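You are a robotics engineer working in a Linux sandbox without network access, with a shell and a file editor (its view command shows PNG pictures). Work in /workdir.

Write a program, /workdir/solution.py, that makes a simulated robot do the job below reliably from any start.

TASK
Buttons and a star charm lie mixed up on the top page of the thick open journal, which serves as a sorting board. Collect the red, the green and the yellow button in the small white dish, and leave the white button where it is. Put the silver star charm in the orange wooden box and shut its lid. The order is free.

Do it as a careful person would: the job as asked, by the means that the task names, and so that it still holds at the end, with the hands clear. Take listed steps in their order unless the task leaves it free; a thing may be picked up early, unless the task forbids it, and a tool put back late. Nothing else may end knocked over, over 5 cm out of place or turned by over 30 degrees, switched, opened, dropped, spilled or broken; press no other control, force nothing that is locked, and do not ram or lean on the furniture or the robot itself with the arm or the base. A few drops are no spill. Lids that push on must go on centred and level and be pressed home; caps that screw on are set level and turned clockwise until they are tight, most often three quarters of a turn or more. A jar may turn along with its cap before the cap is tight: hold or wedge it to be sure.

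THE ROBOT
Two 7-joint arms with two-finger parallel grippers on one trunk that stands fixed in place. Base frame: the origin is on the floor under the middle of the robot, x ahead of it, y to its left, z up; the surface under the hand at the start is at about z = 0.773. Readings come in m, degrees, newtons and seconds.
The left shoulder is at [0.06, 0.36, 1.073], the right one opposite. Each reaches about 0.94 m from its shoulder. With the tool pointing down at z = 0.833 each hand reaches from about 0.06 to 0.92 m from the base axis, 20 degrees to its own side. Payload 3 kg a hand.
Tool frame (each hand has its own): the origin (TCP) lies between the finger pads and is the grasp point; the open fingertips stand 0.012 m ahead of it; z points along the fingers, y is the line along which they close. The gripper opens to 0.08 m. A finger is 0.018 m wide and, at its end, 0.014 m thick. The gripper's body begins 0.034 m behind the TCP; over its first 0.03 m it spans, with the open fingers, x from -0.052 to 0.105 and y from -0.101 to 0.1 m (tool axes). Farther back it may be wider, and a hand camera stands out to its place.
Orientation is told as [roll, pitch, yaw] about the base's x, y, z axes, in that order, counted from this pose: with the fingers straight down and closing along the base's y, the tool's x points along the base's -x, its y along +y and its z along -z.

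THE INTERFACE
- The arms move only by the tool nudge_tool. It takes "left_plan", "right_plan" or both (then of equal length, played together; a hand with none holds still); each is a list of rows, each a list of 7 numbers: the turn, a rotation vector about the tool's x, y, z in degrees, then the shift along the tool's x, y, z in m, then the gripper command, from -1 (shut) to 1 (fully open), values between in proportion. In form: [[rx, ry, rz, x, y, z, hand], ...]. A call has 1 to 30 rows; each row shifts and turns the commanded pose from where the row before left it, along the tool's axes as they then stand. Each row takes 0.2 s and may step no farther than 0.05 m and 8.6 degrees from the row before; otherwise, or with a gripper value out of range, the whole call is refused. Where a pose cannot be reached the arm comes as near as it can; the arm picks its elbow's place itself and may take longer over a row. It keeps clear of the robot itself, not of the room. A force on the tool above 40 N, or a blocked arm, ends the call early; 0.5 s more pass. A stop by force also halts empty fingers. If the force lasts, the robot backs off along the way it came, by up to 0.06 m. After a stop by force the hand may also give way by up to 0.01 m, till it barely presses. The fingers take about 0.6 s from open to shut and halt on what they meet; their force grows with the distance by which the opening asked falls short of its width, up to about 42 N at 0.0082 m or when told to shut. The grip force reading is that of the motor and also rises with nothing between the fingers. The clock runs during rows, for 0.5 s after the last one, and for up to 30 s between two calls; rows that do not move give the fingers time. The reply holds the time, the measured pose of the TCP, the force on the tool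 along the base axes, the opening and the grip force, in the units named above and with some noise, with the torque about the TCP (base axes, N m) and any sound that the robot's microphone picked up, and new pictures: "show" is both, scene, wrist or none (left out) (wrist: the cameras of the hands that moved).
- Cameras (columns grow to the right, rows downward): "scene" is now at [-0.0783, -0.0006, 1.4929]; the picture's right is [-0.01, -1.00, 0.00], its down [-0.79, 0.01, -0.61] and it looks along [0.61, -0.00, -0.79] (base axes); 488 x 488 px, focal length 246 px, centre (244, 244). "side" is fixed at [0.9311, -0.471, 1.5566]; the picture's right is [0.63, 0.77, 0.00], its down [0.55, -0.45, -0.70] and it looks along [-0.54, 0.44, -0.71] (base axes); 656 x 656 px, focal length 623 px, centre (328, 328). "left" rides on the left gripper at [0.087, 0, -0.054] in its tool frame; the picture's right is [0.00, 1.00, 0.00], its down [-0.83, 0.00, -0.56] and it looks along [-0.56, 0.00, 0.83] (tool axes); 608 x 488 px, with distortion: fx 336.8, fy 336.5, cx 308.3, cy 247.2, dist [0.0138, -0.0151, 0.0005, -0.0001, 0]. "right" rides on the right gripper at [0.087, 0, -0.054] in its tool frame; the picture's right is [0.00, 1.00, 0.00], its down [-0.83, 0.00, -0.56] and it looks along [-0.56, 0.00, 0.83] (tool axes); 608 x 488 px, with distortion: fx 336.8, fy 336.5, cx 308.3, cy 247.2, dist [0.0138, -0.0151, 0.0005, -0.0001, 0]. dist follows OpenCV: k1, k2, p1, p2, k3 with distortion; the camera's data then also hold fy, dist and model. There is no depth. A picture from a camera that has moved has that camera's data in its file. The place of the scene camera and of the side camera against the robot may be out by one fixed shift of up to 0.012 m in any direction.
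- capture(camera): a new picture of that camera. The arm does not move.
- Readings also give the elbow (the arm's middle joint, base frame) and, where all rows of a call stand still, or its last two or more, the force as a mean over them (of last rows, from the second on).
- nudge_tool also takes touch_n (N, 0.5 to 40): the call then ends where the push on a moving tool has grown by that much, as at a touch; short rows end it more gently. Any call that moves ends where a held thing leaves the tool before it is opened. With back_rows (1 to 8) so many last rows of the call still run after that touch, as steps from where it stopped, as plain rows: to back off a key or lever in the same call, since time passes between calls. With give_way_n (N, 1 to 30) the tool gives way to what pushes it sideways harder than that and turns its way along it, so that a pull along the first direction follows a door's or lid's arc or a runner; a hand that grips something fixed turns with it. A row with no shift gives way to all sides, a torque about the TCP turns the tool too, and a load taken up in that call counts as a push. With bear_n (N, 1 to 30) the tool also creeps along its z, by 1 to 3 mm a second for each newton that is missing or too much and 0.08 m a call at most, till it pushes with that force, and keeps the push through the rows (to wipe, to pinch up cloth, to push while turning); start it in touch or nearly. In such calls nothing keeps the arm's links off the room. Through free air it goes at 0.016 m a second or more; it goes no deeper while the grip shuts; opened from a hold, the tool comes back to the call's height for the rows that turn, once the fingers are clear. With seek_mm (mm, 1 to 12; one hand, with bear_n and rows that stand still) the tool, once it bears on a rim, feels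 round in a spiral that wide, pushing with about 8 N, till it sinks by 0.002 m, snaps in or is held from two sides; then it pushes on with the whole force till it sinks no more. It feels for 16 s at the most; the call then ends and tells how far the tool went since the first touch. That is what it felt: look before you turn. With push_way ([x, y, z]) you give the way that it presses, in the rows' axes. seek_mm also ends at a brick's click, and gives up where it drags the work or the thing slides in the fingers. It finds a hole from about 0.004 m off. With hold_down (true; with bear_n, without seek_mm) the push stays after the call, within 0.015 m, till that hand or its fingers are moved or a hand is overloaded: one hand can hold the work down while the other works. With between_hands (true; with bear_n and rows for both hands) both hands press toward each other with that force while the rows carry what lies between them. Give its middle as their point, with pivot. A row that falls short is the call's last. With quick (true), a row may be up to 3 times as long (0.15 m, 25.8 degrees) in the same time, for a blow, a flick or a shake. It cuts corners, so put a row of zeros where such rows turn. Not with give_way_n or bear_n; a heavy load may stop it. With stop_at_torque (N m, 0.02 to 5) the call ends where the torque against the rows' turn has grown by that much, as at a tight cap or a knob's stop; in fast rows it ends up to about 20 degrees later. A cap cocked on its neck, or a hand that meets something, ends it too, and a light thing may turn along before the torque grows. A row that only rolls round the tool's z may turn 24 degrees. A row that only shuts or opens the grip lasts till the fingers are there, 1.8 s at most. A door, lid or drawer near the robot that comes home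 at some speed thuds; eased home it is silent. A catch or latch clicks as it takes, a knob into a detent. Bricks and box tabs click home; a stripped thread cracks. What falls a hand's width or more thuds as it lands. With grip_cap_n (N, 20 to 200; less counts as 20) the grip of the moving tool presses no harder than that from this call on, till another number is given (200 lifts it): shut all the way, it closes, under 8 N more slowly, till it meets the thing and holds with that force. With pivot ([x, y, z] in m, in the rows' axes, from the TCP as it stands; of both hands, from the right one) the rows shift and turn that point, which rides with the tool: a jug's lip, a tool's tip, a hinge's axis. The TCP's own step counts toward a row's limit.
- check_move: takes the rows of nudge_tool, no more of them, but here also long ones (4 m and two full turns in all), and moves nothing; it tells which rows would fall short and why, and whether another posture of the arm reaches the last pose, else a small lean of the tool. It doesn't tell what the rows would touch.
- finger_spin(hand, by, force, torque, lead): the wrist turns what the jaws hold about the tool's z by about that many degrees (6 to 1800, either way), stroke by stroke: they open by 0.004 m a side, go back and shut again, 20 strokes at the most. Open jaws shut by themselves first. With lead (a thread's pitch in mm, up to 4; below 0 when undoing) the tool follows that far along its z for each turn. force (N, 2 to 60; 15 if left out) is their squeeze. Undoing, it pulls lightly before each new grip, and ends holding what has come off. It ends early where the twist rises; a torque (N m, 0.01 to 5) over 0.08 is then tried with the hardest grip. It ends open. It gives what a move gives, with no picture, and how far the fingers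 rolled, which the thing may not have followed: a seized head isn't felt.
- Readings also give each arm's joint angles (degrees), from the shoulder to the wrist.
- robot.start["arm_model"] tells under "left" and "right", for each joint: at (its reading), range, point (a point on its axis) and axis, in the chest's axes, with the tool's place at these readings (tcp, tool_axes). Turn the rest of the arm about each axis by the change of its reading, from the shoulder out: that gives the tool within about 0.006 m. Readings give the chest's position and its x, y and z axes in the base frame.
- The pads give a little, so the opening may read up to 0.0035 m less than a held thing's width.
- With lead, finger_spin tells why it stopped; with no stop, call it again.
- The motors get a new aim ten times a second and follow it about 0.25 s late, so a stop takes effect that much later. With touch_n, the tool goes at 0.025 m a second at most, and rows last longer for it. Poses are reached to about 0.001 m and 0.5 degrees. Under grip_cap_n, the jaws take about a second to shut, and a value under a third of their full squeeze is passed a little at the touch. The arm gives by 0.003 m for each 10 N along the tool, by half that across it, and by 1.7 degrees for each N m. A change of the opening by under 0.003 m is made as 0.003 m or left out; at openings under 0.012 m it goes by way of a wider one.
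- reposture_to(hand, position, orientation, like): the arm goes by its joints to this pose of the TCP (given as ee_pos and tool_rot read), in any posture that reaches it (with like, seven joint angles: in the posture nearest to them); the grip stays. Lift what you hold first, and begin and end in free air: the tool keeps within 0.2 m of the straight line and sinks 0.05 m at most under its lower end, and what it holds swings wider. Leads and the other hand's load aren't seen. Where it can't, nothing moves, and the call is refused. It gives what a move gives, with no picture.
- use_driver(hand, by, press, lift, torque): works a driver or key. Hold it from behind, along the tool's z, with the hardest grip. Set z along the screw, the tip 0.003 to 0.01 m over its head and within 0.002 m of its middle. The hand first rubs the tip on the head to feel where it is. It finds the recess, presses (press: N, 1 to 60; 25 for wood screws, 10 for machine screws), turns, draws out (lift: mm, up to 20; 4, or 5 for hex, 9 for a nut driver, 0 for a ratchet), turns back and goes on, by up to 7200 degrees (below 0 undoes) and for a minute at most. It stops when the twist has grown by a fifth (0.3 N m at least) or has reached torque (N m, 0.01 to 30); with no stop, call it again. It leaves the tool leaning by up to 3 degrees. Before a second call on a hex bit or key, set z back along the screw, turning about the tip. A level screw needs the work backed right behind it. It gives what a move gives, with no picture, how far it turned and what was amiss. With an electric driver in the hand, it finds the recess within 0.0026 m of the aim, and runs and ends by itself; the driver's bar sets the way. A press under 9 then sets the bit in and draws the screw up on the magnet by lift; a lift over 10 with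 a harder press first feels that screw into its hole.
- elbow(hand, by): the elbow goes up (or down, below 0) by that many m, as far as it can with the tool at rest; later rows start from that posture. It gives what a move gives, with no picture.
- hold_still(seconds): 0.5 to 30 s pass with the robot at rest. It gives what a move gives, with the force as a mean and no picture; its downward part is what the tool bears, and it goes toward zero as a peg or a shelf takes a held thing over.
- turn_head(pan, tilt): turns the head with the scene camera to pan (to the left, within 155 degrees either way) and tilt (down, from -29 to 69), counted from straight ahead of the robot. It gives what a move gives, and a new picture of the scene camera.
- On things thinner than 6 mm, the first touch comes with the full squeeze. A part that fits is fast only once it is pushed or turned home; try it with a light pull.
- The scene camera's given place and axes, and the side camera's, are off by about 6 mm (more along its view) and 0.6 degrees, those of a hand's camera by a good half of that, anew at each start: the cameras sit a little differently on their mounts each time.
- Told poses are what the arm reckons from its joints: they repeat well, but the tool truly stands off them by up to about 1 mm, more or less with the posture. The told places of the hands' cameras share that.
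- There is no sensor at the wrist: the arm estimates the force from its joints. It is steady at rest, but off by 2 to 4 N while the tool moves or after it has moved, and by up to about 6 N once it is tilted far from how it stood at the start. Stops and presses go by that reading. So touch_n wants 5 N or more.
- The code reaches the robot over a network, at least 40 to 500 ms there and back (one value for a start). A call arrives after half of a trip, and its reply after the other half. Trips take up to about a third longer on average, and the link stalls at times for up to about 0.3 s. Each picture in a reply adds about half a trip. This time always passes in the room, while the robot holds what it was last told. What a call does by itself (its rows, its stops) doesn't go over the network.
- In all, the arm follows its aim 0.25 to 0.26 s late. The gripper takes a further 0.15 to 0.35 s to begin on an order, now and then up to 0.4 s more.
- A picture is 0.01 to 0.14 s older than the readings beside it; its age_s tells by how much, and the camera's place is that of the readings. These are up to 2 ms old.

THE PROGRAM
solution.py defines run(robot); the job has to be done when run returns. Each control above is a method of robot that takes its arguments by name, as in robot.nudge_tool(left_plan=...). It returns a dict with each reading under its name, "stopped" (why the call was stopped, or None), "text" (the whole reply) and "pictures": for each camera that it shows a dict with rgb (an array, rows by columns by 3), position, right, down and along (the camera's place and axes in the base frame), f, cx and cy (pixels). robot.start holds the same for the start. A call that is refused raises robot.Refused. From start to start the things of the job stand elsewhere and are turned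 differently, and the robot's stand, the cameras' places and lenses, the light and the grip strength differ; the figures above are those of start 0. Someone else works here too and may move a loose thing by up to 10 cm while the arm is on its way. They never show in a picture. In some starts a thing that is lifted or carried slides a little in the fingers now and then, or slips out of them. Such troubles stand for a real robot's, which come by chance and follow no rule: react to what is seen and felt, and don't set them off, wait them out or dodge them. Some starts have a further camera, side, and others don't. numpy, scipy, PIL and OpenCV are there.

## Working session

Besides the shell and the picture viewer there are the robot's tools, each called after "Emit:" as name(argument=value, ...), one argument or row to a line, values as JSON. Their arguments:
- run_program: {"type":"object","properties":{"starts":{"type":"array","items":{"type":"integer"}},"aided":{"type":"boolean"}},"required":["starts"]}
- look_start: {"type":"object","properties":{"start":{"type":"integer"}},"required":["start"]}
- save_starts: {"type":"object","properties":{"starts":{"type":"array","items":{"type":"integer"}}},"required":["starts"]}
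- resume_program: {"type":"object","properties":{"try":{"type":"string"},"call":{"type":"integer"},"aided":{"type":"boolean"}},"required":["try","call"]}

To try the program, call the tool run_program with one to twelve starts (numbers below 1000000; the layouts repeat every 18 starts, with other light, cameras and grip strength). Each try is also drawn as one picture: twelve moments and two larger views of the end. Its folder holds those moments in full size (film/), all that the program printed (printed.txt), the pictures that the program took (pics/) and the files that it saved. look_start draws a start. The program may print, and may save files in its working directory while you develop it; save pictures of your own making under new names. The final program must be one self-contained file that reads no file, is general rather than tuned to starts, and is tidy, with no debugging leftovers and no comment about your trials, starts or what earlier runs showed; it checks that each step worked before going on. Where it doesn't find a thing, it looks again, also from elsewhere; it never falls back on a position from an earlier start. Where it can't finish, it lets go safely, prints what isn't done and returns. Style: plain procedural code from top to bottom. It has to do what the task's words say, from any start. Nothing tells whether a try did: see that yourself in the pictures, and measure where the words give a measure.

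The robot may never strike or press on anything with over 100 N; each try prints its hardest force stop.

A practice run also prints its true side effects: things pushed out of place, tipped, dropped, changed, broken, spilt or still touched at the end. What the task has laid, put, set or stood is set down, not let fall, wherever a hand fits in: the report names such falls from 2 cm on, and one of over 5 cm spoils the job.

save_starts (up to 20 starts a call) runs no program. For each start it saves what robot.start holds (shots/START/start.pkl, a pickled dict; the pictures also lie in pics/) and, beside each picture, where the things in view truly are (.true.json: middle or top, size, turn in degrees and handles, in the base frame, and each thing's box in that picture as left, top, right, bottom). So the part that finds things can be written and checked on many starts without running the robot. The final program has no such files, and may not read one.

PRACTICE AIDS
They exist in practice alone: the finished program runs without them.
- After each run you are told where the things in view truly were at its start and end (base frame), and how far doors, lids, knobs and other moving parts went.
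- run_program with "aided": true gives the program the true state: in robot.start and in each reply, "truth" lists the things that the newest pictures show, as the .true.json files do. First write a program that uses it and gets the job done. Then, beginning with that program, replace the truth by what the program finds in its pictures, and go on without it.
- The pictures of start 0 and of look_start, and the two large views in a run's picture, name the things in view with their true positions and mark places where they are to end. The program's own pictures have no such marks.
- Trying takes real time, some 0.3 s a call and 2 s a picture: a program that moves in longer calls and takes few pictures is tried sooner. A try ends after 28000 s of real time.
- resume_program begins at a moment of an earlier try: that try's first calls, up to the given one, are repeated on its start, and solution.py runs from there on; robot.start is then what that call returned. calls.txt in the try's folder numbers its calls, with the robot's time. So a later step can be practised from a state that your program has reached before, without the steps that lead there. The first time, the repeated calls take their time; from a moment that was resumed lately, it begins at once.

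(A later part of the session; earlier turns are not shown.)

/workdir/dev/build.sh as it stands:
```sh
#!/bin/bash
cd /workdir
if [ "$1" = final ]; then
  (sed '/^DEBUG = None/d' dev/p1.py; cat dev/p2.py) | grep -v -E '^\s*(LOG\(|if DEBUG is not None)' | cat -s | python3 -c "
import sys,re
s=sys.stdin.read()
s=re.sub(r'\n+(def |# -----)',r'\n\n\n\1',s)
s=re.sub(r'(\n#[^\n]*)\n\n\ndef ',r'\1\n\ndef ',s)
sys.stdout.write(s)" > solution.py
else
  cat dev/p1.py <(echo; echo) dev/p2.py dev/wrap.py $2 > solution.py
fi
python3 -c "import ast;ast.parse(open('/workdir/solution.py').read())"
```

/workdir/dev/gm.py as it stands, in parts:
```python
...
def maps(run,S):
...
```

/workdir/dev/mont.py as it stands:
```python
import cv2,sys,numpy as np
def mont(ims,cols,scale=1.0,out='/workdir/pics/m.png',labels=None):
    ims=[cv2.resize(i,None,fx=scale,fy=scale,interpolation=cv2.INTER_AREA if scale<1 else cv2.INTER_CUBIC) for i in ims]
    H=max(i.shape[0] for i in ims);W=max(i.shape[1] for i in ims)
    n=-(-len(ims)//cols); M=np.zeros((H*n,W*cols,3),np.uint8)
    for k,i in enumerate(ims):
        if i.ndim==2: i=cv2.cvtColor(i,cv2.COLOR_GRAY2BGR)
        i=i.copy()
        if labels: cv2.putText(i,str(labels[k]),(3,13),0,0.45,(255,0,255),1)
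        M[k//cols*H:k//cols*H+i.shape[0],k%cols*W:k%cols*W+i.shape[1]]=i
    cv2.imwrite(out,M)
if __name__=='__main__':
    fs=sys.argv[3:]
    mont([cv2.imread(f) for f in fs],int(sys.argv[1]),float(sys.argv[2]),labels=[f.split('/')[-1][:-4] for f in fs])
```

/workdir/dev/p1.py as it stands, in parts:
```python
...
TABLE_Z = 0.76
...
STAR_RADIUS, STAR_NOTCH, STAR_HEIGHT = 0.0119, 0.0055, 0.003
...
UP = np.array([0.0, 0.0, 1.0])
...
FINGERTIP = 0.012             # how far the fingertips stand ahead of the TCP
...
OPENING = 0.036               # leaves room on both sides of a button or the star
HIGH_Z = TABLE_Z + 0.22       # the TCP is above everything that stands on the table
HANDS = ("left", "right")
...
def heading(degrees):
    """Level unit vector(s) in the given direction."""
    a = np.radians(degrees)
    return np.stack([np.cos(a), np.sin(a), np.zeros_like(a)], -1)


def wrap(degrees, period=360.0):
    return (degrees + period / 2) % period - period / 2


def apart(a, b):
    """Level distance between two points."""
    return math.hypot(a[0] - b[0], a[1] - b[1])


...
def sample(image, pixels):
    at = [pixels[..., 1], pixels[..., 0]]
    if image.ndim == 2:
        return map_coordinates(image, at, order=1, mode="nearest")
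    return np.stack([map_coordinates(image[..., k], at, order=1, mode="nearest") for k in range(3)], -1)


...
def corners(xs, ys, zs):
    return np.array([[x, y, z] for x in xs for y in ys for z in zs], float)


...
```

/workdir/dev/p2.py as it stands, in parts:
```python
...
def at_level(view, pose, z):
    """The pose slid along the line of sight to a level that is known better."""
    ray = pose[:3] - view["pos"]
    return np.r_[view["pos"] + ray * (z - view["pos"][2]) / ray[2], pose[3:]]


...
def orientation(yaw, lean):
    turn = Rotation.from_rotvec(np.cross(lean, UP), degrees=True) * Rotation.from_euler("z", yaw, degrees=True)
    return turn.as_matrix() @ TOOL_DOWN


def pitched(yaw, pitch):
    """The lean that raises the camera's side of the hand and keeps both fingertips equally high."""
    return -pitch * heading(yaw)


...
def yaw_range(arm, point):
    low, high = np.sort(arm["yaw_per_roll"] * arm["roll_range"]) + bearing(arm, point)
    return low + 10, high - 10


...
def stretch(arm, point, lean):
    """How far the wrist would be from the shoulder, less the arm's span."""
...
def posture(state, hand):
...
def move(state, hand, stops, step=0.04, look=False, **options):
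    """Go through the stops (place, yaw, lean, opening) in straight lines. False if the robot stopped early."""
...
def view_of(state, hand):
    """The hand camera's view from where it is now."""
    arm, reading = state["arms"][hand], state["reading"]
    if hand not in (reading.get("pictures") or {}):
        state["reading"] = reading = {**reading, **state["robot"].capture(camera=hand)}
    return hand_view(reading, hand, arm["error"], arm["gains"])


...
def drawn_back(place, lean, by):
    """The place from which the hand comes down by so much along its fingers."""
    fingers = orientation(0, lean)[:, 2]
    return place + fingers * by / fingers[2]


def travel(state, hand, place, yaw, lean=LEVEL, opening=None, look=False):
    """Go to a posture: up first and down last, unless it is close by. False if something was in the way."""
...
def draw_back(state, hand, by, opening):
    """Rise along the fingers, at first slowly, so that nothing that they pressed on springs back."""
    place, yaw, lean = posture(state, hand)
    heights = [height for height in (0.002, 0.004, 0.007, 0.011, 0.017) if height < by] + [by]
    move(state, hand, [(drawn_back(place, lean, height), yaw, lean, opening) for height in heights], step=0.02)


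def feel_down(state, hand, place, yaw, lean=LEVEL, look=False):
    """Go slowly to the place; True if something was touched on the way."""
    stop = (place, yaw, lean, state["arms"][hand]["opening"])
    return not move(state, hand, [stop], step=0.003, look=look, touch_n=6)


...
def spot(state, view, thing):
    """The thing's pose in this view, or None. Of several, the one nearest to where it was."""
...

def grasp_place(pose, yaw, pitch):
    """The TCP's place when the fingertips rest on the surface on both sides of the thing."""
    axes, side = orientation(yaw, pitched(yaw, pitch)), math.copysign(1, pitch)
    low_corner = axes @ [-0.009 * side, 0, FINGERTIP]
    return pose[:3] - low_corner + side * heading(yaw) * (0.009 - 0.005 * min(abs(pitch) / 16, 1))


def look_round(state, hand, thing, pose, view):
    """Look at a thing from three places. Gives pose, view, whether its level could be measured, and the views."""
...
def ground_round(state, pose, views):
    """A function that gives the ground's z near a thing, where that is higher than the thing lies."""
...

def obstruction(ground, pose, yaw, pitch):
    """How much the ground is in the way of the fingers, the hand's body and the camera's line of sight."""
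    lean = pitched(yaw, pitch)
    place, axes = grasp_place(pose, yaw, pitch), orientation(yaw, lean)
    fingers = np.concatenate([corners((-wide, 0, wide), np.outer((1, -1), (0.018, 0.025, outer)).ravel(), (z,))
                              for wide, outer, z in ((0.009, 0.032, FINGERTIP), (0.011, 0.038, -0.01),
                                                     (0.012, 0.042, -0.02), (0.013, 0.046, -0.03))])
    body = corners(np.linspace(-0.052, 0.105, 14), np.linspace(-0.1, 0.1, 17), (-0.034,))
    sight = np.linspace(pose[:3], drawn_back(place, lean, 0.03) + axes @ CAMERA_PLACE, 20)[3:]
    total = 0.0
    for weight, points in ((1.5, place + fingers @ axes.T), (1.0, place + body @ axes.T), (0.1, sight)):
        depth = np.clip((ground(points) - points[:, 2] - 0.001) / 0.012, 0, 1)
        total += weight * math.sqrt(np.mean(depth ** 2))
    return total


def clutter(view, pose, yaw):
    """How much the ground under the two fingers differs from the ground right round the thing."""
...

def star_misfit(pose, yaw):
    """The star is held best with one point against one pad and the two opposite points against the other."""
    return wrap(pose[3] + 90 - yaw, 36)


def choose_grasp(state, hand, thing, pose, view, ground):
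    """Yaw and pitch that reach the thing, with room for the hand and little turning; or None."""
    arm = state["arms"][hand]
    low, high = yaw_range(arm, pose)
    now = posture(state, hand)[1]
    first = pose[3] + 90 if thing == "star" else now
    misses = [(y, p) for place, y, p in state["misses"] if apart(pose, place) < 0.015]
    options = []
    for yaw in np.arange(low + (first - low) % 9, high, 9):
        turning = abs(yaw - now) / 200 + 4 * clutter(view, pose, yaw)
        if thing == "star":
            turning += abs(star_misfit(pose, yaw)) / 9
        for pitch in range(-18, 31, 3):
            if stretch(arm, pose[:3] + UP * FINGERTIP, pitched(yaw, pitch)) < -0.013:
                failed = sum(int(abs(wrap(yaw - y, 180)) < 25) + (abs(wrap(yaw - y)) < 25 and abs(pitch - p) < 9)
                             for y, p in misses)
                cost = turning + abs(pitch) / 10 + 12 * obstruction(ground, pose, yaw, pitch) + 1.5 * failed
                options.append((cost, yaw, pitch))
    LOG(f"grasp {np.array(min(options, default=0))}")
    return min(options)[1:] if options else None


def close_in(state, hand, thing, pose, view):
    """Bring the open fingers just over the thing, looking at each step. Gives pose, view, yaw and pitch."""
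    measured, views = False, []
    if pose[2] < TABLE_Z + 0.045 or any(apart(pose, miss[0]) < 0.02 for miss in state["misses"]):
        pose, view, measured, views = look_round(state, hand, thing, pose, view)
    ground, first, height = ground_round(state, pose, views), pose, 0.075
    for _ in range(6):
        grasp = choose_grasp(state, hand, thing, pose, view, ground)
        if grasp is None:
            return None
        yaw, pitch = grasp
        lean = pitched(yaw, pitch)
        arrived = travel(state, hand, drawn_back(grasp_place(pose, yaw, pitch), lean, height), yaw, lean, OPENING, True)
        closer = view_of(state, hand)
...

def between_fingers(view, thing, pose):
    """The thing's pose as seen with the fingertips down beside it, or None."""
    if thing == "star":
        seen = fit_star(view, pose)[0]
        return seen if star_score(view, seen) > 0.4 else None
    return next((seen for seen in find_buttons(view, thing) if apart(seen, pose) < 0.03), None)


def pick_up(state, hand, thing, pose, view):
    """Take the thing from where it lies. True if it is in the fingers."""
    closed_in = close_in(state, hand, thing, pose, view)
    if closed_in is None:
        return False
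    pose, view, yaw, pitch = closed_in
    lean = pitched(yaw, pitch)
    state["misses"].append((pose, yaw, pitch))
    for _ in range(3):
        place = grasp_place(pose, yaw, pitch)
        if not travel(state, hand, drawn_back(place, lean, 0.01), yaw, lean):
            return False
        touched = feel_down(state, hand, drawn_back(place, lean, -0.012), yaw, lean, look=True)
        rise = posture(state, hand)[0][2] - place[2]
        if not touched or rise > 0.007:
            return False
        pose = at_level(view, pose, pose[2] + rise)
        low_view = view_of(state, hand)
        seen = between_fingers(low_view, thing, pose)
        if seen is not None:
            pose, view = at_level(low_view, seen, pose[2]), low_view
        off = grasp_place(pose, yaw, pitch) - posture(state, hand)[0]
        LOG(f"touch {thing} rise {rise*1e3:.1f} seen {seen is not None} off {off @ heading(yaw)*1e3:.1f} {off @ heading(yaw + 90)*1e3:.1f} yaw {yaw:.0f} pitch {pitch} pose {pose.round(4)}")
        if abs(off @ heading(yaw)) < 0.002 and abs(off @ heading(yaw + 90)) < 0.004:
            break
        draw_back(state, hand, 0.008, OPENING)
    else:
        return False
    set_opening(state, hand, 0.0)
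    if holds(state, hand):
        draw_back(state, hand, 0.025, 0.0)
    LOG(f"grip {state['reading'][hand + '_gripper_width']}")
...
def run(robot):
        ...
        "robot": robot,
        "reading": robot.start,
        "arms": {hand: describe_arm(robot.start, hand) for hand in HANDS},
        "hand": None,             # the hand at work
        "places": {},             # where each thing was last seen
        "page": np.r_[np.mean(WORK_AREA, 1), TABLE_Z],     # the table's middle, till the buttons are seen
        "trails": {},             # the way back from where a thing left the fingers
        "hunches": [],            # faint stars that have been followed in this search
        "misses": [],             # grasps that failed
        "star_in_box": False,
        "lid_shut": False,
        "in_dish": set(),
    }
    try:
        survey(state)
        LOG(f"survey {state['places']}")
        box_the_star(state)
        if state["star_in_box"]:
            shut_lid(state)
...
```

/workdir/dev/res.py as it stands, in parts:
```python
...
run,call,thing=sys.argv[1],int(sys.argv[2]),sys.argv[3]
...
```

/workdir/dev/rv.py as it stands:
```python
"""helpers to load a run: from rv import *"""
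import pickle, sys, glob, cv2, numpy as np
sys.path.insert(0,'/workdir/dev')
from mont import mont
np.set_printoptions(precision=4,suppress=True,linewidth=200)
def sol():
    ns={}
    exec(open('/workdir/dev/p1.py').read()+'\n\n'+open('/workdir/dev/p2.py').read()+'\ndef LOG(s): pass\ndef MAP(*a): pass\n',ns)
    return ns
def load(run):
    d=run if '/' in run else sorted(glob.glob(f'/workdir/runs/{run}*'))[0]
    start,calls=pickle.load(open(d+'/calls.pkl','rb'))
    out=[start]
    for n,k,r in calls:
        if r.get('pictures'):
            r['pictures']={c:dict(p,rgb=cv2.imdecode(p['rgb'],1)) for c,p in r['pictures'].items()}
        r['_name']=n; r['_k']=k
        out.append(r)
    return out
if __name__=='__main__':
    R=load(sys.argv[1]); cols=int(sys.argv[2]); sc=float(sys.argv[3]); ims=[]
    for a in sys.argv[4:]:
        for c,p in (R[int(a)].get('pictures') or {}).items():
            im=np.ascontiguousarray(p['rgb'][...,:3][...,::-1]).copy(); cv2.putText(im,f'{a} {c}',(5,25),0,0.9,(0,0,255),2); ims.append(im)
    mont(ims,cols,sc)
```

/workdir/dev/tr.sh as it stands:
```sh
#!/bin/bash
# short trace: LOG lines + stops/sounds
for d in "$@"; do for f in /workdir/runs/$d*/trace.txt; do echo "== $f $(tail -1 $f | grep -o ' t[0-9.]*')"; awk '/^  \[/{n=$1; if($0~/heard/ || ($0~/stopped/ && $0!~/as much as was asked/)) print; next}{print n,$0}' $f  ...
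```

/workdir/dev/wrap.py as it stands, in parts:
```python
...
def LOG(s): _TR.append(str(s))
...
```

```bash
cd /workdir/dev; cp p1.py p1_v4.py; cp p2.py p2_v4.py; python3 - <<'E'
import re
s=open('p2.py').read()
def rep(a,b,n=1):
    global s
    assert s.count(a)==n,(a,s.count(a))
    s=s.replace(a,b)
rep('''def grasp_place(pose, yaw, pitch):
    """The TCP's place when the fingertips rest on the surface on both sides of the thing."""
    axes, side = orientation(yaw, pitched(yaw, pitch)), math.copysign(1, pitch)
    low_corner = axes @ [-0.009 * side, 0, FINGERTIP]
    return pose[:3] - low_corner + side * heading(yaw) * (0.009 - 0.005 * min(abs(pitch) / 16, 1))
''','''def grasp_place(thing, pose, yaw, pitch):
    """The TCP's place when the fingertips rest on the surface on both sides of the thing.

    Leaning fingertips stand on one corner, and a thin thing has to lie close to that corner.
    """
    axes, side = orientation(yaw, pitched(yaw, pitch)), math.copysign(1, pitch)
    low_corner = axes @ [-0.009 * side, 0, FINGERTIP]
    steep, least = (12, 0.0013) if thing == "star" else (16, 0.004)
    return pose[:3] - low_corner + side * heading(yaw) * np.interp(abs(pitch), (0, steep), (0.009, least))
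''')
rep('''def obstruction(ground, pose, yaw, pitch):
    """How much the ground is in the way of the fingers, the hand's body and the camera's line of sight."""
    lean = pitched(yaw, pitch)
    place, axes = grasp_place(pose, yaw, pitch), orientation(yaw, lean)
    fingers = np.concatenate([corners((-wide, 0, wide), np.outer((1, -1), (0.018, 0.025, outer)).ravel(), (z,))
                              for wide, outer, z in ((0.009, 0.032, FINGERTIP), (0.011, 0.038, -0.01),
                                                     (0.012, 0.042, -0.02), (0.013, 0.046, -0.03))])
''','''def obstruction(ground, thing, pose, yaw, pitch, opening=OPENING):
    """How much the ground is in the way of the fingers, the hand's body and the camera's line of sight."""
    lean = pitched(yaw, pitch)
    place, axes = grasp_place(thing, pose, yaw, pitch), orientation(yaw, lean)
    sections = ((0.009, 0.014, FINGERTIP), (0.011, 0.020, -0.01), (0.012, 0.024, -0.02), (0.013, 0.028, -0.03))
    fingers = np.concatenate([corners((-wide, 0, wide), side * (opening / 2 + np.array([0, 0.007, thick])), (z,))
                              for wide, thick, z in sections for side in (1, -1)])
''')
a=s.index('def star_misfit'); b=s.index('def between_fingers')
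s=s[:a]+'''def star_misfit(pose, yaw):
    """The star is held with one point against one pad and the two opposite points against the other."""
    return wrap(pose[3] + 90 - yaw, 36)


def reaches(arm, pose, yaw, pitch):
    return stretch(arm, pose[:3] + UP * FINGERTIP, pitched(yaw, pitch)) < -0.013


def choose_grasp(state, hand, thing, pose, view, ground):
    """Yaw and pitch that reach the thing, with room for the hand and little turning; or None."""
    arm = state["arms"][hand]
    low, high = yaw_range(arm, pose)
    now = posture(state, hand)[1]
    first, step = (now + star_misfit(pose, now), 36) if thing == "star" else (now, 9)
    misses = [(y, p) for place, y, p in state["misses"] if apart(pose, place) < 0.015]
    options = []
    for yaw in np.arange(low + (first - low) % step, high, step):
        turning = abs(yaw - now) / 200 + 4 * clutter(view, pose, yaw)
        for pitch in range(-18, 31, 3):
            if reaches(arm, pose, yaw, pitch):
                failed = sum(int(abs(wrap(yaw - y, 180)) < 25) + (abs(wrap(yaw - y)) < 25 and abs(pitch - p) < 9)
                             for y, p in misses)
                cost = turning + abs(pitch) / 10 + 12 * obstruction(ground, thing, pose, yaw, pitch) + 1.5 * failed
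                options.append((cost, yaw, pitch))
    LOG(f"grasp {np.array(min(options, default=0))} {obstruction(ground, thing, pose, *min(options)[1:]) if options else 0:.3f}")
    return min(options)[1:] if options else None


def rake_out(state, hand, thing, pose, ground):
    """If the thing lies too close to something for the fingers, drag it clear under their shut tips."""
    def hemmed_in(point):
        return min(obstruction(ground, thing, point, yaw, 0) for yaw in range(0, 360, 20))

    arm, top, pitch = state["arms"][hand], pose[:3] + UP * STAR_HEIGHT, 24
    options = []
    for yaw in np.arange(*yaw_range(arm, pose), 10):
        if reaches(arm, pose, yaw, pitch):
            pull = RAKE_STROKE * heading(yaw)
            stroke = max(obstruction(ground, thing, point, yaw, pitch, 0.0) for point in (top, top + pull))
            options.append((stroke + hemmed_in(pose[:3] + pull), yaw))
    misses = sum(apart(pose, miss[0]) < 0.015 for miss in state["misses"])
    LOG(f"rake? now {hemmed_in(pose):.3f} misses {misses} best {np.array(min(options, default=0))}")
    if not options or min(options)[0] > hemmed_in(pose) + 0.1 * misses - 0.08:
        return False
    yaw = min(options)[1]
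    place, lean = grasp_place(thing, top, yaw, pitch), pitched(yaw, pitch)
    if (travel(state, hand, drawn_back(place, lean, 0.01), yaw, lean, 0.0)
            and feel_down(state, hand, drawn_back(place, lean, -0.008), yaw, lean)
            and posture(state, hand)[0][2] < place[2] + 0.008):
        end = posture(state, hand)[0] + RAKE_STROKE * heading(yaw)
        down = orientation(yaw, lean).T @ -UP
        move(state, hand, [(end, yaw, lean, 0.0)], step=0.004, bear_n=5, push_way=down.tolist())
    draw_back(state, hand, 0.025, 0.0)
    return True


def close_in(state, hand, thing, pose, view):
    """Bring the open fingers just over the thing, looking at each step. Gives pose, view, yaw and pitch."""
    measured, views = False, []
    fallen = pose[2] < TABLE_Z + 0.045
    if fallen or any(apart(pose, miss[0]) < 0.02 for miss in state["misses"]):
        pose, view, measured, views = look_round(state, hand, thing, pose, view)
    ground, first, height = ground_round(state, pose, views), pose, 0.075
    if measured and pose[2] < TABLE_Z + 0.03 and rake_out(state, hand, thing, pose, ground):
        return None
    for _ in range(6):
        grasp = choose_grasp(state, hand, thing, pose, view, ground)
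        if grasp is None:
            return None
        yaw, pitch = grasp
        lean = pitched(yaw, pitch)
        place = drawn_back(grasp_place(thing, pose, yaw, pitch), lean, height)
        arrived = travel(state, hand, place, yaw, lean, OPENING, look=True)
        closer = view_of(state, hand)
        seen = spot(state, closer, thing)
        if not arrived or seen is None and not measured:
            state["misses"].append((pose, yaw, pitch))
            return None
        steady = True     # a thing whose level was measured may be hidden or hard to see from here
        if seen is not None:
            level = at_level(closer, seen, pose[2])
            steady = apart(level, pose) < 0.012 and (measured or abs(seen[2] - pose[2]) < 0.02)
            pose, view = level if measured else seen, closer
        if np.linalg.norm(pose[:3] - first[:3]) > 0.04:
            return None
        if steady and height < 0.05:
            return pose, view, yaw + star_misfit(pose, yaw) if thing == "star" else yaw, pitch
        height = 0.03 if steady else 0.075
    return None


'''+s[b:]
rep('place = grasp_place(pose, yaw, pitch)\n','place = grasp_place(thing, pose, yaw, pitch)\n')
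rep('off = grasp_place(pose, yaw, pitch)','off = grasp_place(thing, pose, yaw, pitch)')
rep('''        if abs(off @ heading(yaw)) < 0.002 and''','''        if abs(off @ heading(yaw)) < (0.0012 if thing == "star" and pitch else 0.002) and''')
rep('''    fallen = pose[2] < TABLE_Z + 0.045
    if fallen or any''','''    if pose[2] < TABLE_Z + 0.045 or any''')
open('p2.py','w').write(s)
s=open('p1.py').read()
rep('HIGH_Z = ','RAKE_STROKE = 0.025\nHIGH_Z = ')
open('p1.py','w').write(s)
E
python3 res.py 011_start1 19 star; cd ..; dev/build.sh dev dev/resume_x.py; cat dev/dr.sh; cat dev/drop2.py dev/drop3.py
```

```text
#!/bin/bash
# one line per drop: what happened until the next grip
for f in /workdir/runs/$1*/trace.txt; do echo "== $f"; awk '/^  \[/{n=$1; if($0~/held thing/) printf " SLIP"; if($0~/thud/ && !drop) printf " thud"; next}
/^DROPPED/{printf "\n%s DROP %s", n,$2; drop=0; next}
/^search .* None/{printf "."; next}
/^search/{gsub(/[\[\]]/,""); printf " found%s(%.3f %.3f)",n,$3,$4; next}
/^ground level/{printf " lv%.3f",$3; next}
/^grasp/{gsub(/[\[\]]/,""); g=sprintf("c%.1f y%.0f p%.0f",$2,$3,$4); next}
/^touch/{printf " t[r%s %s]",$4,substr($6,1,1); next}
/^pick .* failed/{printf " FAIL%s{%s}",n,g; next}
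/^grip/{printf " grip%s{%s}",$2,g; next}
/^put .* True/{printf " PUT"; next}
END{print ""}' $f; done


# ---- dev: drop each thing once, at a random point on its way
_carry=carry
def carry(state, hand, thing, pose, view, put):
    seen=state.setdefault('_dropped',set())
    if '_rng' not in state: state['_rng']=np.random.default_rng(int(np.asarray(state['robot'].start['pictures']['scene']['rgb']).sum())%100000)
    def dropper(state,hand):
        seen.add(thing); arm=state['arms'][hand]; at=arm['picked'][0]
        goal=state['places']['box' if thing=='star' else 'dish'][:3]
        f=state['_rng'].uniform(*FR)
        p=np.r_[at[:2]+(goal[:2]-at[:2])*f,clear_height(state)]
        travel(state,hand,p,np.clip(posture(state,hand)[1],*yaw_range(arm,p)))
        set_opening(state,hand,0.03); set_opening(state,hand,0.0)
        LOG(f'DROPPED {thing} at {p} f {f:.2f}')
        return put(state,hand)
    return _carry(state,hand,thing,pose,view,put if thing in seen else dropper)
FR=(0.1,0.9)


# ---- dev: drop the star again and again between its first place and the box; stop before the lid
_carry=carry; NDROP=4; ATTEMPTS=16
def _truth(state):
    t=[x for x in (state['reading'].get('truth') or []) if 'star charm' in str(x.get('name',x.get('thing','')))]
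    return [np.round(x['centre'],4).tolist() for x in t]
def carry(state, hand, thing, pose, view, put):
    if '_rng' not in state:
        state['_rng']=np.random.default_rng(SEED+int(np.asarray(state['robot'].start['pictures']['scene']['rgb']).sum())%100000); state['_n']=0; state['_org']=pose[:3].copy()
    def dropper(state,hand):
        state['_n']+=1; arm=state['arms'][hand]; at=state['_org']
        goal=state['places']['box'][:3]; way=(goal-at)[:2]; L=np.linalg.norm(way)
        d=state['_rng'].uniform(0.055,min(L-0.02,DMAX))
        p=np.r_[at[:2]+way/L*d+state['_rng'].normal(0,0.012,2),clear_height(state)]
        travel(state,hand,p,np.clip(posture(state,hand)[1],*yaw_range(arm,p)))
        set_opening(state,hand,0.03); set_opening(state,hand,0.0)
        LOG(f'DROPPED {thing} at {p} d {d:.3f}')
        return put(state,hand)
    return _carry(state,hand,thing,pose,view,put if state['_n']>=NDROP else dropper)
def collect_buttons(state): pass
def shut_lid(state): pass
SEED=1; DMAX=0.14
```

Emit:
resume_program(
  try="011_start1",
  call=19,
  aided=true,
)

```text
start 1: the program ran to its end; ended at 288 s after 54 calls; force stops 0; side effects: none; picture: runs/018_start1/film.png
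truly, at the start (base frame, m): star charm middle [0.62, -0.012, 0.824], turned -90.0 degrees; wooden trinket box middle [0.294, 0.159, 0.774], turned 138.0 degrees; trinket box lid middle [0.26, 0.122, 0.821], turned to 110.0 degrees (shut 0.0, open 110.0); button middle [0.617, -0.074, 0.824], turned -90.0 degrees; trinket dish middle [0.349, -0.025, 0.773], turned -139.0 degrees; button middle [0.674, -0.058, 0.824], turned -90.0 degrees; button middle [0.732, -0.042, 0.824], turned -90.0 degrees; seahorse chipboard shape middle [0.56, -0.151, 0.775], turned -90.0 degrees; lighthouse chipboard shape middle [0.562, -0.18, 0.775], turned -90.0 degrees; sailing boat chipboard shape middle [0.548, -0.217, 0.775], turned -90.0 degrees; eraser middle [0.52, 0.35, 0.766], turned -70.0 degrees; kelp chipboard shape middle [0.55, -0.261, 0.775], turned -90.0 degrees; jellyfish chipboard shape middle [0.655, -0.158, 0.775], turned -90.0 degrees; first journal insert middle [0.664, -0.023, 0.817], turned to -0.0 degrees (shut 0.0, open 180.0); journal cover middle [0.636, 0.09, 0.81], turned to 190.0 degrees (shut 0.0, open 190.0); chipboard backing board middle [0.667, -0.202, 0.773], turned -90.0 degrees
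truly, at the end (base frame, m): star charm middle [0.482, 0.035, 0.761], turned -74.0 degrees; wooden trinket box middle [0.294, 0.159, 0.774], turned 138.0 degrees; trinket box lid middle [0.26, 0.122, 0.821], turned to 110.0 degrees (shut 0.0, open 110.0); button middle [0.617, -0.074, 0.824], turned -90.0 degrees; trinket dish middle [0.349, -0.025, 0.773], turned -139.0 degrees; button middle [0.674, -0.058, 0.824], turned -90.0 degrees; button middle [0.732, -0.042, 0.824], turned -90.0 degrees; glue cap middle [0.662, -0.46, 0.935], turned 162.0 degrees; kelp sticker middle [0.543, -0.404, 0.774], its own corners [[0.529, -0.375, 0.774], [0.529, -0.432, 0.774], [0.557, -0.432, 0.774], [0.557, -0.375, 0.774]], 100% lying open; blank hang tag middle [0.535, 0.48, 0.761], turned -88.0 degrees; eraser middle [0.52, 0.35, 0.766], turned -70.0 degrees; fair winds sticker middle [0.576, -0.404, 0.774], its own corners [[0.564, -0.375, 0.774], [0.563, -0.432, 0.774], [0.588, -0.432, 0.774], [0.588, -0.375, 0.774]], 100% lying open; glue bottle middle [0.662, -0.46, 0.858], turned 162.0 degrees; bone folder middle [0.55, -0.621, 0.776], turned -78.0 degrees; starfish sticker middle [0.571, -0.342, 0.774], its own corners [[0.551, -0.316, 0.774], [0.551, -0.368, 0.774], [0.601, -0.368, 0.774], [0.601, -0.316, 0.774]], 100% lying open; herring sticker middle [0.62, -0.405, 0.774], its own corners [[0.596, -0.377, 0.774], [0.596, -0.433, 0.774], [0.644, -0.433, 0.774], [0.644, -0.377, 0.774]], 100% lying open
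truly, parts that move: trinket box lid turns from 0 (shut) to 110 (open) degrees: 110 at the start, 110 to 110 on the way, 110 at the end; first journal insert turns from 0 (shut) to 180 (open) degrees: -0 at the start, -0 to -0 on the way, -0 at the end; journal cover turns from 0 (shut) to 190 (open) degrees: 190 at the start, 190 to 190 on the way, 190 at the end; second journal insert turns from 0 (shut) to 175 (open) degrees: -0 at the start, -0 to -0 on the way, -0 at the end; third journal insert turns from 0 (shut) to 160 (open) degrees: -0 at the start, -0 to -0 on the way, -0 at the end
Not done: the red button is not in the dish; the green button is not in the dish; the yellow button is not in the dish; the star is not in the box; the lid is not shut.
```

```bash
cd /workdir; W=170 dev/tr.sh 018_start1 | head -120
```

```text
== /workdir/runs/018_start1/trace.txt  t288.1
[1] spot star [] [0.21, 0.16, 0.0]
[2] spot star [] [0.14, 0.04, 0.0]
[2] search star None
[3] spot star [([0.5327, 0.0546, 0.7686, 4.9498])] [0.8, 0.07, 0.0]
[3] search star [0.5327 0.0546 0.7686 4.9498]
[3] spot box [] [0.8, 0.07, 0.0]
[6] spot star [([0.5318, 0.0552, 0.7674, 4.4748])] [0.83, 0.1, 0.0]
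[6] spot star [([0.5356, 0.0545, 0.7529, 4.9782])] [0.61, 0.22, 0.16]
[6] spot star [([0.5316, 0.0549, 0.7717, 5.1402])] [0.76, 0.24, 0.24]
[6] ground level 0.7739 n 4 True [0.5318 0.0552 0.7739] [np.float64(0.7674), np.float64(0.76), np.float64(0.7717), np.float64(0.7686)]
[6] map 1
[6] rake? now 1.072 misses 0 best [ 0.5122 -151.8589]
[11] pick star failed
[13] spot star [([0.509 , 0.0436, 0.7705, 4.148 ])] [0.7, 0.25, 0.0]
[13] search star [0.509 0.0436 0.7705 4.148 ]
[13] spot box [([ 0.2934, 0.1602, 0.763 , 227.7424, 110. ]), ([ 0.2934, 0.1602, 0.7631, 227.766 , 110. ])] [0.7, 0.25, 0.0]
[16] spot star [([0.5119, 0.0442, 0.769 , 2.9835])] [0.74, 0.01, 0.0]
[16] spot star [([0.5145, 0.0441, 0.7592, 4.7503])] [0.68, 0.0, -0.22]
[16] spot star [([0.5111, 0.045 , 0.7785, 4.6862])] [0.72, 0.07, 0.0]
[16] ground level 0.7759 n 4 True [0.5114 0.0444 0.7759] [np.float64(0.769), np.float64(0.76), np.float64(0.7785), np.float64(0.7705)]
[16] map 2
[16] rake? now 0.214 misses 0 best [ 0.0385 -163.953 ]
[21] pick star failed
[23] spot star [] [0.05, 0.0, -0.11]
[23] search star None
[24] spot star [([0.4964, 0.0365, 0.7488, 2.0823])] [0.57, 0.16, 0.0]
[24] search star [0.4897 0.0368 0.76 2.0823]
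[24] spot box [] [0.57, 0.16, 0.0]
[27] spot star [] [0.22, 0.21, 0.0]
[27] spot star [([0.4864, 0.0372, 0.7662, 5.3562])] [0.31, 0.13, 0.08]
[27] spot star [] [0.23, 0.17, 0.0]
[27] ground level 0.7653 n 2 True [0.4866 0.0371 0.7653] [np.float64(0.7662), np.float64(0.76)]
[27] map 3
[27] rake? now 0.171 misses 0 best [ 0. -176.119]
[32] pick star failed
[34] spot star [([ 0.4795, 0.0365, 0.7545, -2.3669])] [0.73, 0.12, 0.04]
[34] search star [ 0.4813 0.0366 0.76 -2.3669]
[34] spot box [([ 0.2911, 0.1616, 0.7606, 227.5065, 110. ]), ([ 0.2713, 0.1601, 0.761 , 317.4251, 110. ])] [0.73, 0.12, 0.04]
[37] spot star [([ 0.4831, 0.0367, 0.7573, -1.8944])] [0.76, 0.18, 0.0]
[37] spot star [([ 0.4846, 0.0367, 0.7511, -0.989 ])] [0.71, 0.1, 0.0]
[37] spot star [([ 0.4829, 0.0361, 0.7588, -1.2757])] [0.78, 0.32, 0.25]
[37] ground level 0.7632 n 4 True [0.4826 0.0367 0.7632] [np.float64(0.76), np.float64(0.76), np.float64(0.76), np.float64(0.76)]
[37] map 4
[37] rake? now 0.243 misses 0 best [ 0.0856 -156.3866]
[42] pick star failed
[44] spot star [([ 0.4802, 0.0358, 0.7555, -2.0104])] [0.77, 0.26, 0.0]
[44] search star [ 0.4816 0.0363 0.76 -2.0104]
[44] spot box [([ 0.2939, 0.1601, 0.7629, 227.9464, 110. ]), ([ 0.2939, 0.1601, 0.7629, 227.903 , 110. ])] [0.77, 0.26, 0.0]
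[47] spot star [([ 0.4831, 0.0365, 0.7585, -1.6233])] [0.76, 0.07, 0.0]
[47] spot star [([ 0.4868, 0.0368, 0.7391, -2.3741])] [0.74, 0.09, 0.0]
[47] spot star [([ 0.483 , 0.0364, 0.7603, -1.5834])] [0.75, 0.16, 0.0]
[47] ground level 0.7630 n 4 True [0.4828 0.0366 0.763 ] [np.float64(0.76), np.float64(0.76), np.float64(0.7603), np.float64(0.76)]
[47] map 5
[47] rake? now 0.130 misses 0 best [ 0. -156.4018]
[52] pick star failed
```

```bash
cd /workdir; sed -n 1,200p runs/018_start1/trace.txt | grep -E '^\s+\[' | cut -c1-170 | sed -n '7,11p;17,21p;28,32p;38,42p;48,52p'; cd dev; python3 maps.py 018_start1; cat maps.py
```

```text
  [7] nudge left n20 t100.2 [0.4956, 0.0357, 0.8893] [-0.4, 24.4, -152.1] w0.0   
  [8] nudge left n20 t105.1 [0.5298, 0.054, 0.8023] [0.1, 24.1, -151.7] w0.0   
  [9] nudge left n7 t107.4 [0.5352, 0.0564, 0.7905] [0.1, 24.1, -151.7] w0.0   stopped in row 7 (left hand): the force on the tool changed by as much as was asked; the c
  [10] nudge left n7 t109.7 [0.5127, 0.0444, 0.7906] [0.0, 23.9, -152.2] w0.0   
  [11] nudge left n6 t111.8 [0.5024, 0.0398, 0.8137] [0.0, 23.8, -152.2] w0.0   
  [17] nudge left n23 t141.1 [0.4728, 0.0332, 0.89] [0.1, 23.8, -164.1] w0.0   
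  [18] nudge left n19 t145.8 [0.5094, 0.0438, 0.8034] [0.2, 24.2, -163.9] w0.0   
  [19] nudge left n7 t148.2 [0.515, 0.0454, 0.7905] [-0.5, 23.8, -164.1] w0.0   stopped in row 7 (left hand): the force on the tool changed by as much as was asked; the c
  [20] nudge left n7 t150.5 [0.4908, 0.0386, 0.7882] [0.5, 24.1, -163.4] w0.0   
  [21] nudge left n6 t152.6 [0.4806, 0.0354, 0.8138] [0.4, 24.1, -163.5] w0.0   
  [28] nudge left n25 t186.7 [0.4412, 0.0336, 0.8904] [-0.2, 24.0, -176.0] w0.0   
  [29] nudge left n22 t192.0 [0.4841, 0.0372, 0.7939] [-0.1, 24.0, -176.0] w0.0   
  [30] nudge left n7 t194.1 [0.4883, 0.037, 0.7838] [-0.2, 23.9, -176.2] w0.0   stopped in row 6 (left hand): the force on the tool changed by as much as was asked; the c
  [31] nudge left n7 t196.4 [0.4652, 0.0358, 0.7748] [-0.1, 24.2, -176.1] w0.0   
  [32] nudge left n6 t198.5 [0.4519, 0.0352, 0.7971] [-0.1, 24.1, -176.1] w0.0   
  [38] nudge left n22 t227.7 [0.4397, 0.0175, 0.8905] [0.1, 24.1, -156.5] w0.0   
  [39] nudge left n22 t233.0 [0.4809, 0.0355, 0.7897] [0.1, 24.0, -156.4] w0.0   
  [40] nudge left n7 t234.8 [0.4833, 0.0371, 0.7831] [0.1, 24.0, -156.3] w0.0   stopped in row 4 (left hand): the force on the tool changed by as much as was asked; the c
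  [41] nudge left n7 t237.1 [0.4609, 0.0269, 0.7779] [-0.4, 24.1, -156.6] w0.0   
  [42] nudge left n6 t239.2 [0.4507, 0.0231, 0.8023] [-0.4, 24.1, -156.5] w0.0   
  [48] nudge left n22 t267.6 [0.44, 0.0179, 0.8905] [0.2, 23.9, -156.2] w0.0   
  [49] nudge left n22 t272.9 [0.4811, 0.0364, 0.7894] [-0.3, 23.9, -156.2] w0.0   
  [50] nudge left n7 t274.8 [0.4834, 0.0372, 0.7831] [-0.3, 23.9, -156.8] w0.0   stopped in row 5 (left hand): the force on the tool changed by as much as was asked; the 
  [51] nudge left n7 t277.1 [0.4606, 0.0271, 0.7748] [0.0, 23.9, -156.3] w0.0   
  [52] nudge left n6 t279.3 [0.451, 0.0229, 0.7988] [0.1, 23.9, -156.2] w0.0   
from rv import *
ims=[];L=[]
for run in sys.argv[1:]:
  for d in sorted(glob.glob(f'/workdir/runs/{run}*')):
    try: M=pickle.load(open(d+'/maps.pkl','rb'))
    except FileNotFoundError: continue
    for k,(lv,top,pose) in enumerate(M[:8]):
        o=top[...,::-1].astype(float); hi=np.clip((lv-pose[2])/.03,0,1)[...,None]*.45
        o=(o*(1-hi)+hi*np.array([0,0,255])).astype(np.uint8)[20:141,20:141]
        o=cv2.resize(o,None,fx=2.5,fy=2.5); cv2.circle(o,(151,151),15,(0,255,0),1)
        ims.append(np.ascontiguousarray(o[::-1,::-1])); L.append(f'{d[-9:]} {k+1}')
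mont(ims,min(4,len(ims)),1,labels=L)
```

View /workdir/pics/m.png

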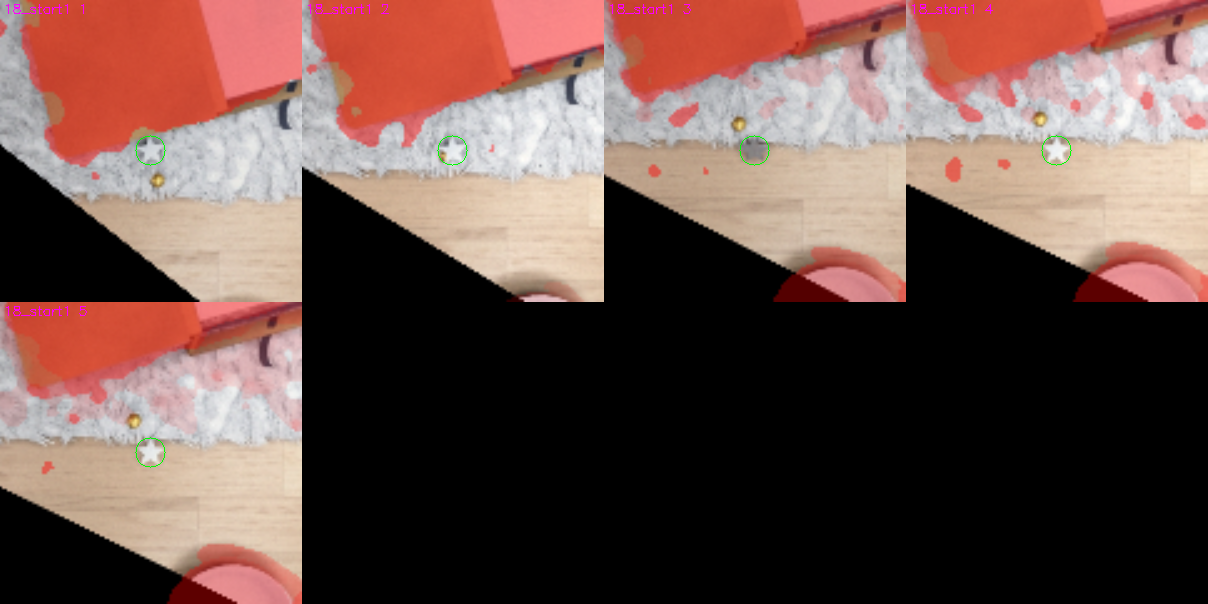

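```bash
cd /workdir/dev; cat > ob.py <<'E'
from rv import *
S=sol(); globals().update({k:v for k,v in S.items() if not k.startswith('_')})
for run in sys.argv[1:]:
  for d in sorted(glob.glob(f'/workdir/runs/{run}*')):
    try: M=pickle.load(open(d+'/maps.pkl','rb'))
    except FileNotFoundError: continue
    for k,(lv,top,pose) in enumerate(M):
        g=lambda points: sample(lv, np.round((points - pose[:3])[:, 1::-1] / .002 + 80))
        thing='star' if len(pose)==4 else 'red'
        yaws=pose[3]+90+36*np.arange(10) if thing=='star' else np.arange(0,360,9)
        c,o,y,p=min((12*(o:=obstruction(g,thing,pose,y,p))+abs(p)/10,o,y,p) for y in yaws for p in range(-18,31,3))
        print(d[-11:],k+1,thing,pose[:3].round(3),f'cost {c:.1f} ob {o:.2f} yaw {wrap(y):.0f} pitch {p}')
E
python3 ob.py 018 011 012; cd ..; dev/dr.sh 011 | cut -c1-260
```

```text
/018_start1 1 star [0.532 0.055 0.774] cost 7.9 ob 0.44 yaw -158 pitch 27
/018_start1 2 star [0.512 0.044 0.776] cost 1.0 ob 0.01 yaw 21 pitch -9
/018_start1 3 star [0.487 0.037 0.765] cost 1.8 ob 0.00 yaw -157 pitch 18
/018_start1 4 star [0.483 0.037 0.763] cost 3.0 ob 0.25 yaw -20 pitch 0
/018_start1 5 star [0.483 0.037 0.763] cost 1.7 ob 0.09 yaw 16 pitch 6
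/012_start1 1 star [0.532 0.055 0.773] cost 10.6 ob 0.64 yaw -157 pitch 30
/012_start1 2 star [0.537 0.054 0.775] cost 11.4 ob 0.70 yaw -151 pitch 30
== /workdir/runs/011_start1/trace.txt
 found[4](0.621 -0.010) FAIL[6]{c0.7 y-36 p0} found[9](0.690 -0.030) t[r-1.7 F] grip0.0203{c1.0 y-108 p0}
[19] DROP star........... found[42](0.532 0.056) lv0.774 FAIL[48]{c4.4 y23 p-6}... found[59](0.533 0.063) lv0.774 FAIL[65]{c5.9 y-157 p12}... found[72](0.533 0.064) lv0.774 FAIL[78]{c8.6 y23 p-9} found[81](0.535 0.057) lv0.774 FAIL[88]{c10.7 y17 p-18} found[91
== /workdir/runs/011_start10/trace.txt
 found[5](0.621 -0.060) t[r-0.6 T] grip0.0198{c0.7 y-36 p0}
[14] DROP star. found[19](0.525 -0.064) lv0.774 t[r-0.7 T] grip0.0201{c2.6 y25 p0}
[32] DROP star... found[39](0.585 -0.023) FAIL[44]{c2.7 y100 p0} thud found[47](0.569 -0.010) FAIL[51]{c1.3 y61 p0} thud found[54](0.572 -0.014) t[r2.2 F] grip0.0{c2.3 y-46 p0} FAIL[60]{c2.3 y-46 p0} thud.............. thud......
== /workdir/runs/011_start2/trace.txt
 found[5](0.671 -0.011) t[r-0.5 T] grip0.0205{c0.8 y-36 p0} thud
[14] DROP star found[17](0.563 0.006) lv0.776 t[r-3.1 F] t[r0.0 F] grip0.0205{c2.5 y180 p6} thud
[34] DROP star....................
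== /workdir/runs/011_start7/trace.txt
 found[5](0.671 -0.008) t[r-0.9 T] t[r0.2 F] grip0.0204{c1.0 y-36 p0}
[17] DROP star........ found[35](0.594 0.010) lv0.774 t[r4.3 F] t[r-0.3 F] grip0.0{c8.2 y15 p3} FAIL[47]{c8.2 y15 p3}. found[52](0.594 0.009) lv0.774 FAIL[58]{c6.5 y5 p-6} found[61](0.597 0.013) lv0.774 FAIL[67]{c7.6 y-167 p9}. found[72](0.595 0.007) lv0.774 F
[189] DROP star....... found[204](0.621 0.034) thud t[r-1.6 T] t[r-0.1 T] grip0.0204{c2.5 y-68 p0} thud
[217] DROP star found[219](0.563 0.035) lv0.776 t[r-2.3 F] t[r0.0 F] grip0.0204{c2.8 y3 p0}
[235] DROP star
```

```bash
cd /workdir/dev; python3 - <<'E'
s=open('p2.py').read()
def rep(a,b,n=1):
    global s
    assert s.count(a)==n,(a,s.count(a))
    s=s.replace(a,b)
a=s.index('def rake_out'); b=s.index('def close_in')
s=s[:a]+'''def hemmed_in(state, hand, thing, pose, view, ground):
    """Whether a fallen thing lies too close to something for the fingers, and has not been raked from there yet."""
    if pose[2] > TABLE_Z + 0.03 or any(apart(pose, place) < 0.008 for place in state["raked"]):
        return False
    grasp = choose_grasp(state, hand, thing, pose, view, ground)
    misses = sum(apart(pose, miss[0]) < 0.015 for miss in state["misses"])
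    return grasp is not None and obstruction(ground, thing, pose, *grasp) + 0.16 * misses > 0.3


def rake_out(state, hand, thing, pose, ground):
    """Drag the thing into the open, under the tips of the shut fingers."""
    arm, top, pitch = state["arms"][hand], pose[:3] + UP * STAR_HEIGHT, 24
    state["raked"].append(pose)
    options = [(obstruction(ground, thing, top, yaw, pitch, 0.0)
                + obstruction(ground, thing, pose[:3] + RAKE_STROKE * heading(yaw), yaw, pitch), yaw)
               for yaw in np.arange(*yaw_range(arm, pose), 10) if reaches(arm, pose, yaw, pitch)]
    LOG(f"rake {np.array(min(options, default=0))}")
    if not options:
        return
    yaw = min(options)[1]
    place, lean = grasp_place(thing, top, yaw, pitch), pitched(yaw, pitch)
    if (travel(state, hand, drawn_back(place, lean, 0.01), yaw, lean, 0.0)
            and feel_down(state, hand, drawn_back(place, lean, -0.008), yaw, lean)
            and posture(state, hand)[0][2] < place[2] + 0.008):
        end = posture(state, hand)[0] + RAKE_STROKE * heading(yaw)
        down = orientation(yaw, lean).T @ -UP
        move(state, hand, [(end, yaw, lean, 0.0)], step=0.004, bear_n=5, push_way=down.tolist())
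    draw_back(state, hand, 0.025, 0.0)


'''+s[b:]
rep('''    if measured and pose[2] < TABLE_Z + 0.03 and rake_out(state, hand, thing, pose, ground):
        return None
''','''    if measured and hemmed_in(state, hand, thing, pose, view, ground):
        rake_out(state, hand, thing, pose, ground)
        return None
''')
rep('''        "misses": [],             # grasps that failed
''','''        "misses": [],             # grasps that failed
        "raked": [],              # places from which something has been raked
''')
open('p2.py','w').write(s)
E
sed -i 's|^/^touch/|/^rake/{printf " RAKE%s",n; next}\n/^touch/|' dr.sh
cd ..; dev/build.sh dev dev/resume_x.py
```

```text
(no output)
```

Emit:
resume_program(
  try="011_start1",
  call=19,
  aided=true,
)

```text
start 1: the program ran to its end; ended at 239 s after 49 calls; force stops 0; side effects: none; picture: runs/019_start1/film.png
truly, at the start (base frame, m): star charm middle [0.62, -0.012, 0.824], turned -90.0 degrees; wooden trinket box middle [0.294, 0.159, 0.774], turned 138.0 degrees; trinket box lid middle [0.26, 0.122, 0.821], turned to 110.0 degrees (shut 0.0, open 110.0); button middle [0.617, -0.074, 0.824], turned -90.0 degrees; trinket dish middle [0.349, -0.025, 0.773], turned -139.0 degrees; button middle [0.674, -0.058, 0.824], turned -90.0 degrees; button middle [0.732, -0.042, 0.824], turned -90.0 degrees; seahorse chipboard shape middle [0.56, -0.151, 0.775], turned -90.0 degrees; lighthouse chipboard shape middle [0.562, -0.18, 0.775], turned -90.0 degrees; sailing boat chipboard shape middle [0.548, -0.217, 0.775], turned -90.0 degrees; eraser middle [0.52, 0.35, 0.766], turned -70.0 degrees; kelp chipboard shape middle [0.55, -0.261, 0.775], turned -90.0 degrees; jellyfish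 chipboard shape middle [0.655, -0.158, 0.775], turned -90.0 degrees; first journal insert middle [0.664, -0.023, 0.817], turned to -0.0 degrees (shut 0.0, open 180.0); journal cover middle [0.636, 0.09, 0.81], turned to 190.0 degrees (shut 0.0, open 190.0); chipboard backing board middle [0.667, -0.202, 0.773], turned -90.0 degrees
truly, at the end (base frame, m): star charm middle [0.305, 0.171, 0.765], turned 137.0 degrees; wooden trinket box middle [0.294, 0.159, 0.774], turned 138.0 degrees; trinket box lid middle [0.26, 0.122, 0.821], turned to 110.0 degrees (shut 0.0, open 110.0); button middle [0.617, -0.074, 0.824], turned -90.0 degrees; trinket dish middle [0.349, -0.025, 0.773], turned -139.0 degrees; button middle [0.675, -0.058, 0.824], turned -90.0 degrees; button middle [0.732, -0.042, 0.824], turned -90.0 degrees; glue cap middle [0.662, -0.46, 0.935], turned 162.0 degrees; blank hang tag middle [0.535, 0.48, 0.761], turned -88.0 degrees; kelp sticker middle [0.543, -0.404, 0.774], its own corners [[0.529, -0.375, 0.774], [0.529, -0.432, 0.774], [0.557, -0.432, 0.774], [0.557, -0.375, 0.774]], 100% lying open; eraser middle [0.52, 0.35, 0.766], turned -70.0 degrees; fair winds sticker middle [0.576, -0.404, 0.774], its own corners [[0.564, -0.375, 0.774], [0.563, -0.432, 0.774], [0.588, -0.432, 0.774], [0.588, -0.375, 0.774]], 100% lying open; glue bottle middle [0.662, -0.46, 0.858], turned 162.0 degrees; bone folder middle [0.55, -0.621, 0.776], turned -78.0 degrees; starfish sticker middle [0.571, -0.342, 0.774], its own corners [[0.551, -0.316, 0.774], [0.551, -0.368, 0.774], [0.601, -0.368, 0.774], [0.601, -0.316, 0.774]], 100% lying open; blank hang tag middle [0.615, 0.48, 0.761], turned -94.0 degrees
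truly, parts that move: trinket box lid turns from 0 (shut) to 110 (open) degrees: 110 at the start, 110 to 110 on the way, 110 at the end; first journal insert turns from 0 (shut) to 180 (open) degrees: -0 at the start, -0 to 8.6 on the way, -0 at the end; journal cover turns from 0 (shut) to 190 (open) degrees: 190 at the start, 190 to 190 on the way, 190 at the end; second journal insert turns from 0 (shut) to 175 (open) degrees: -0 at the start, -0 to -0 on the way, -0 at the end; third journal insert turns from 0 (shut) to 160 (open) degrees: -0 at the start, -0 to -0 on the way, -0 at the end
Not done: the red button is not in the dish; the green button is not in the dish; the yellow button is not in the dish; the lid is not shut.
```

```bash
cd /workdir; dev/dr.sh 019; cd dev; python3 res.py 011_start7 17 star; cd ..; dev/build.sh dev dev/resume_x.py
```

```text
== /workdir/runs/019_start1/trace.txt
. found[3](0.532 0.055) lv0.773 RAKE[6] FAIL[11]{c12.0 y-157 p27} found[13](0.508 0.048) lv0.776 t[r4.0 F] thud t[r-3.2 T] grip0.0{c4.5 y58 p-9} FAIL[26]{c4.5 y58 p-9} found[28](0.513 0.053) lv0.775 t[r-2.5 F] t[r0.4 F] grip0.0199{c2.0 y23 p-9} PUT
```

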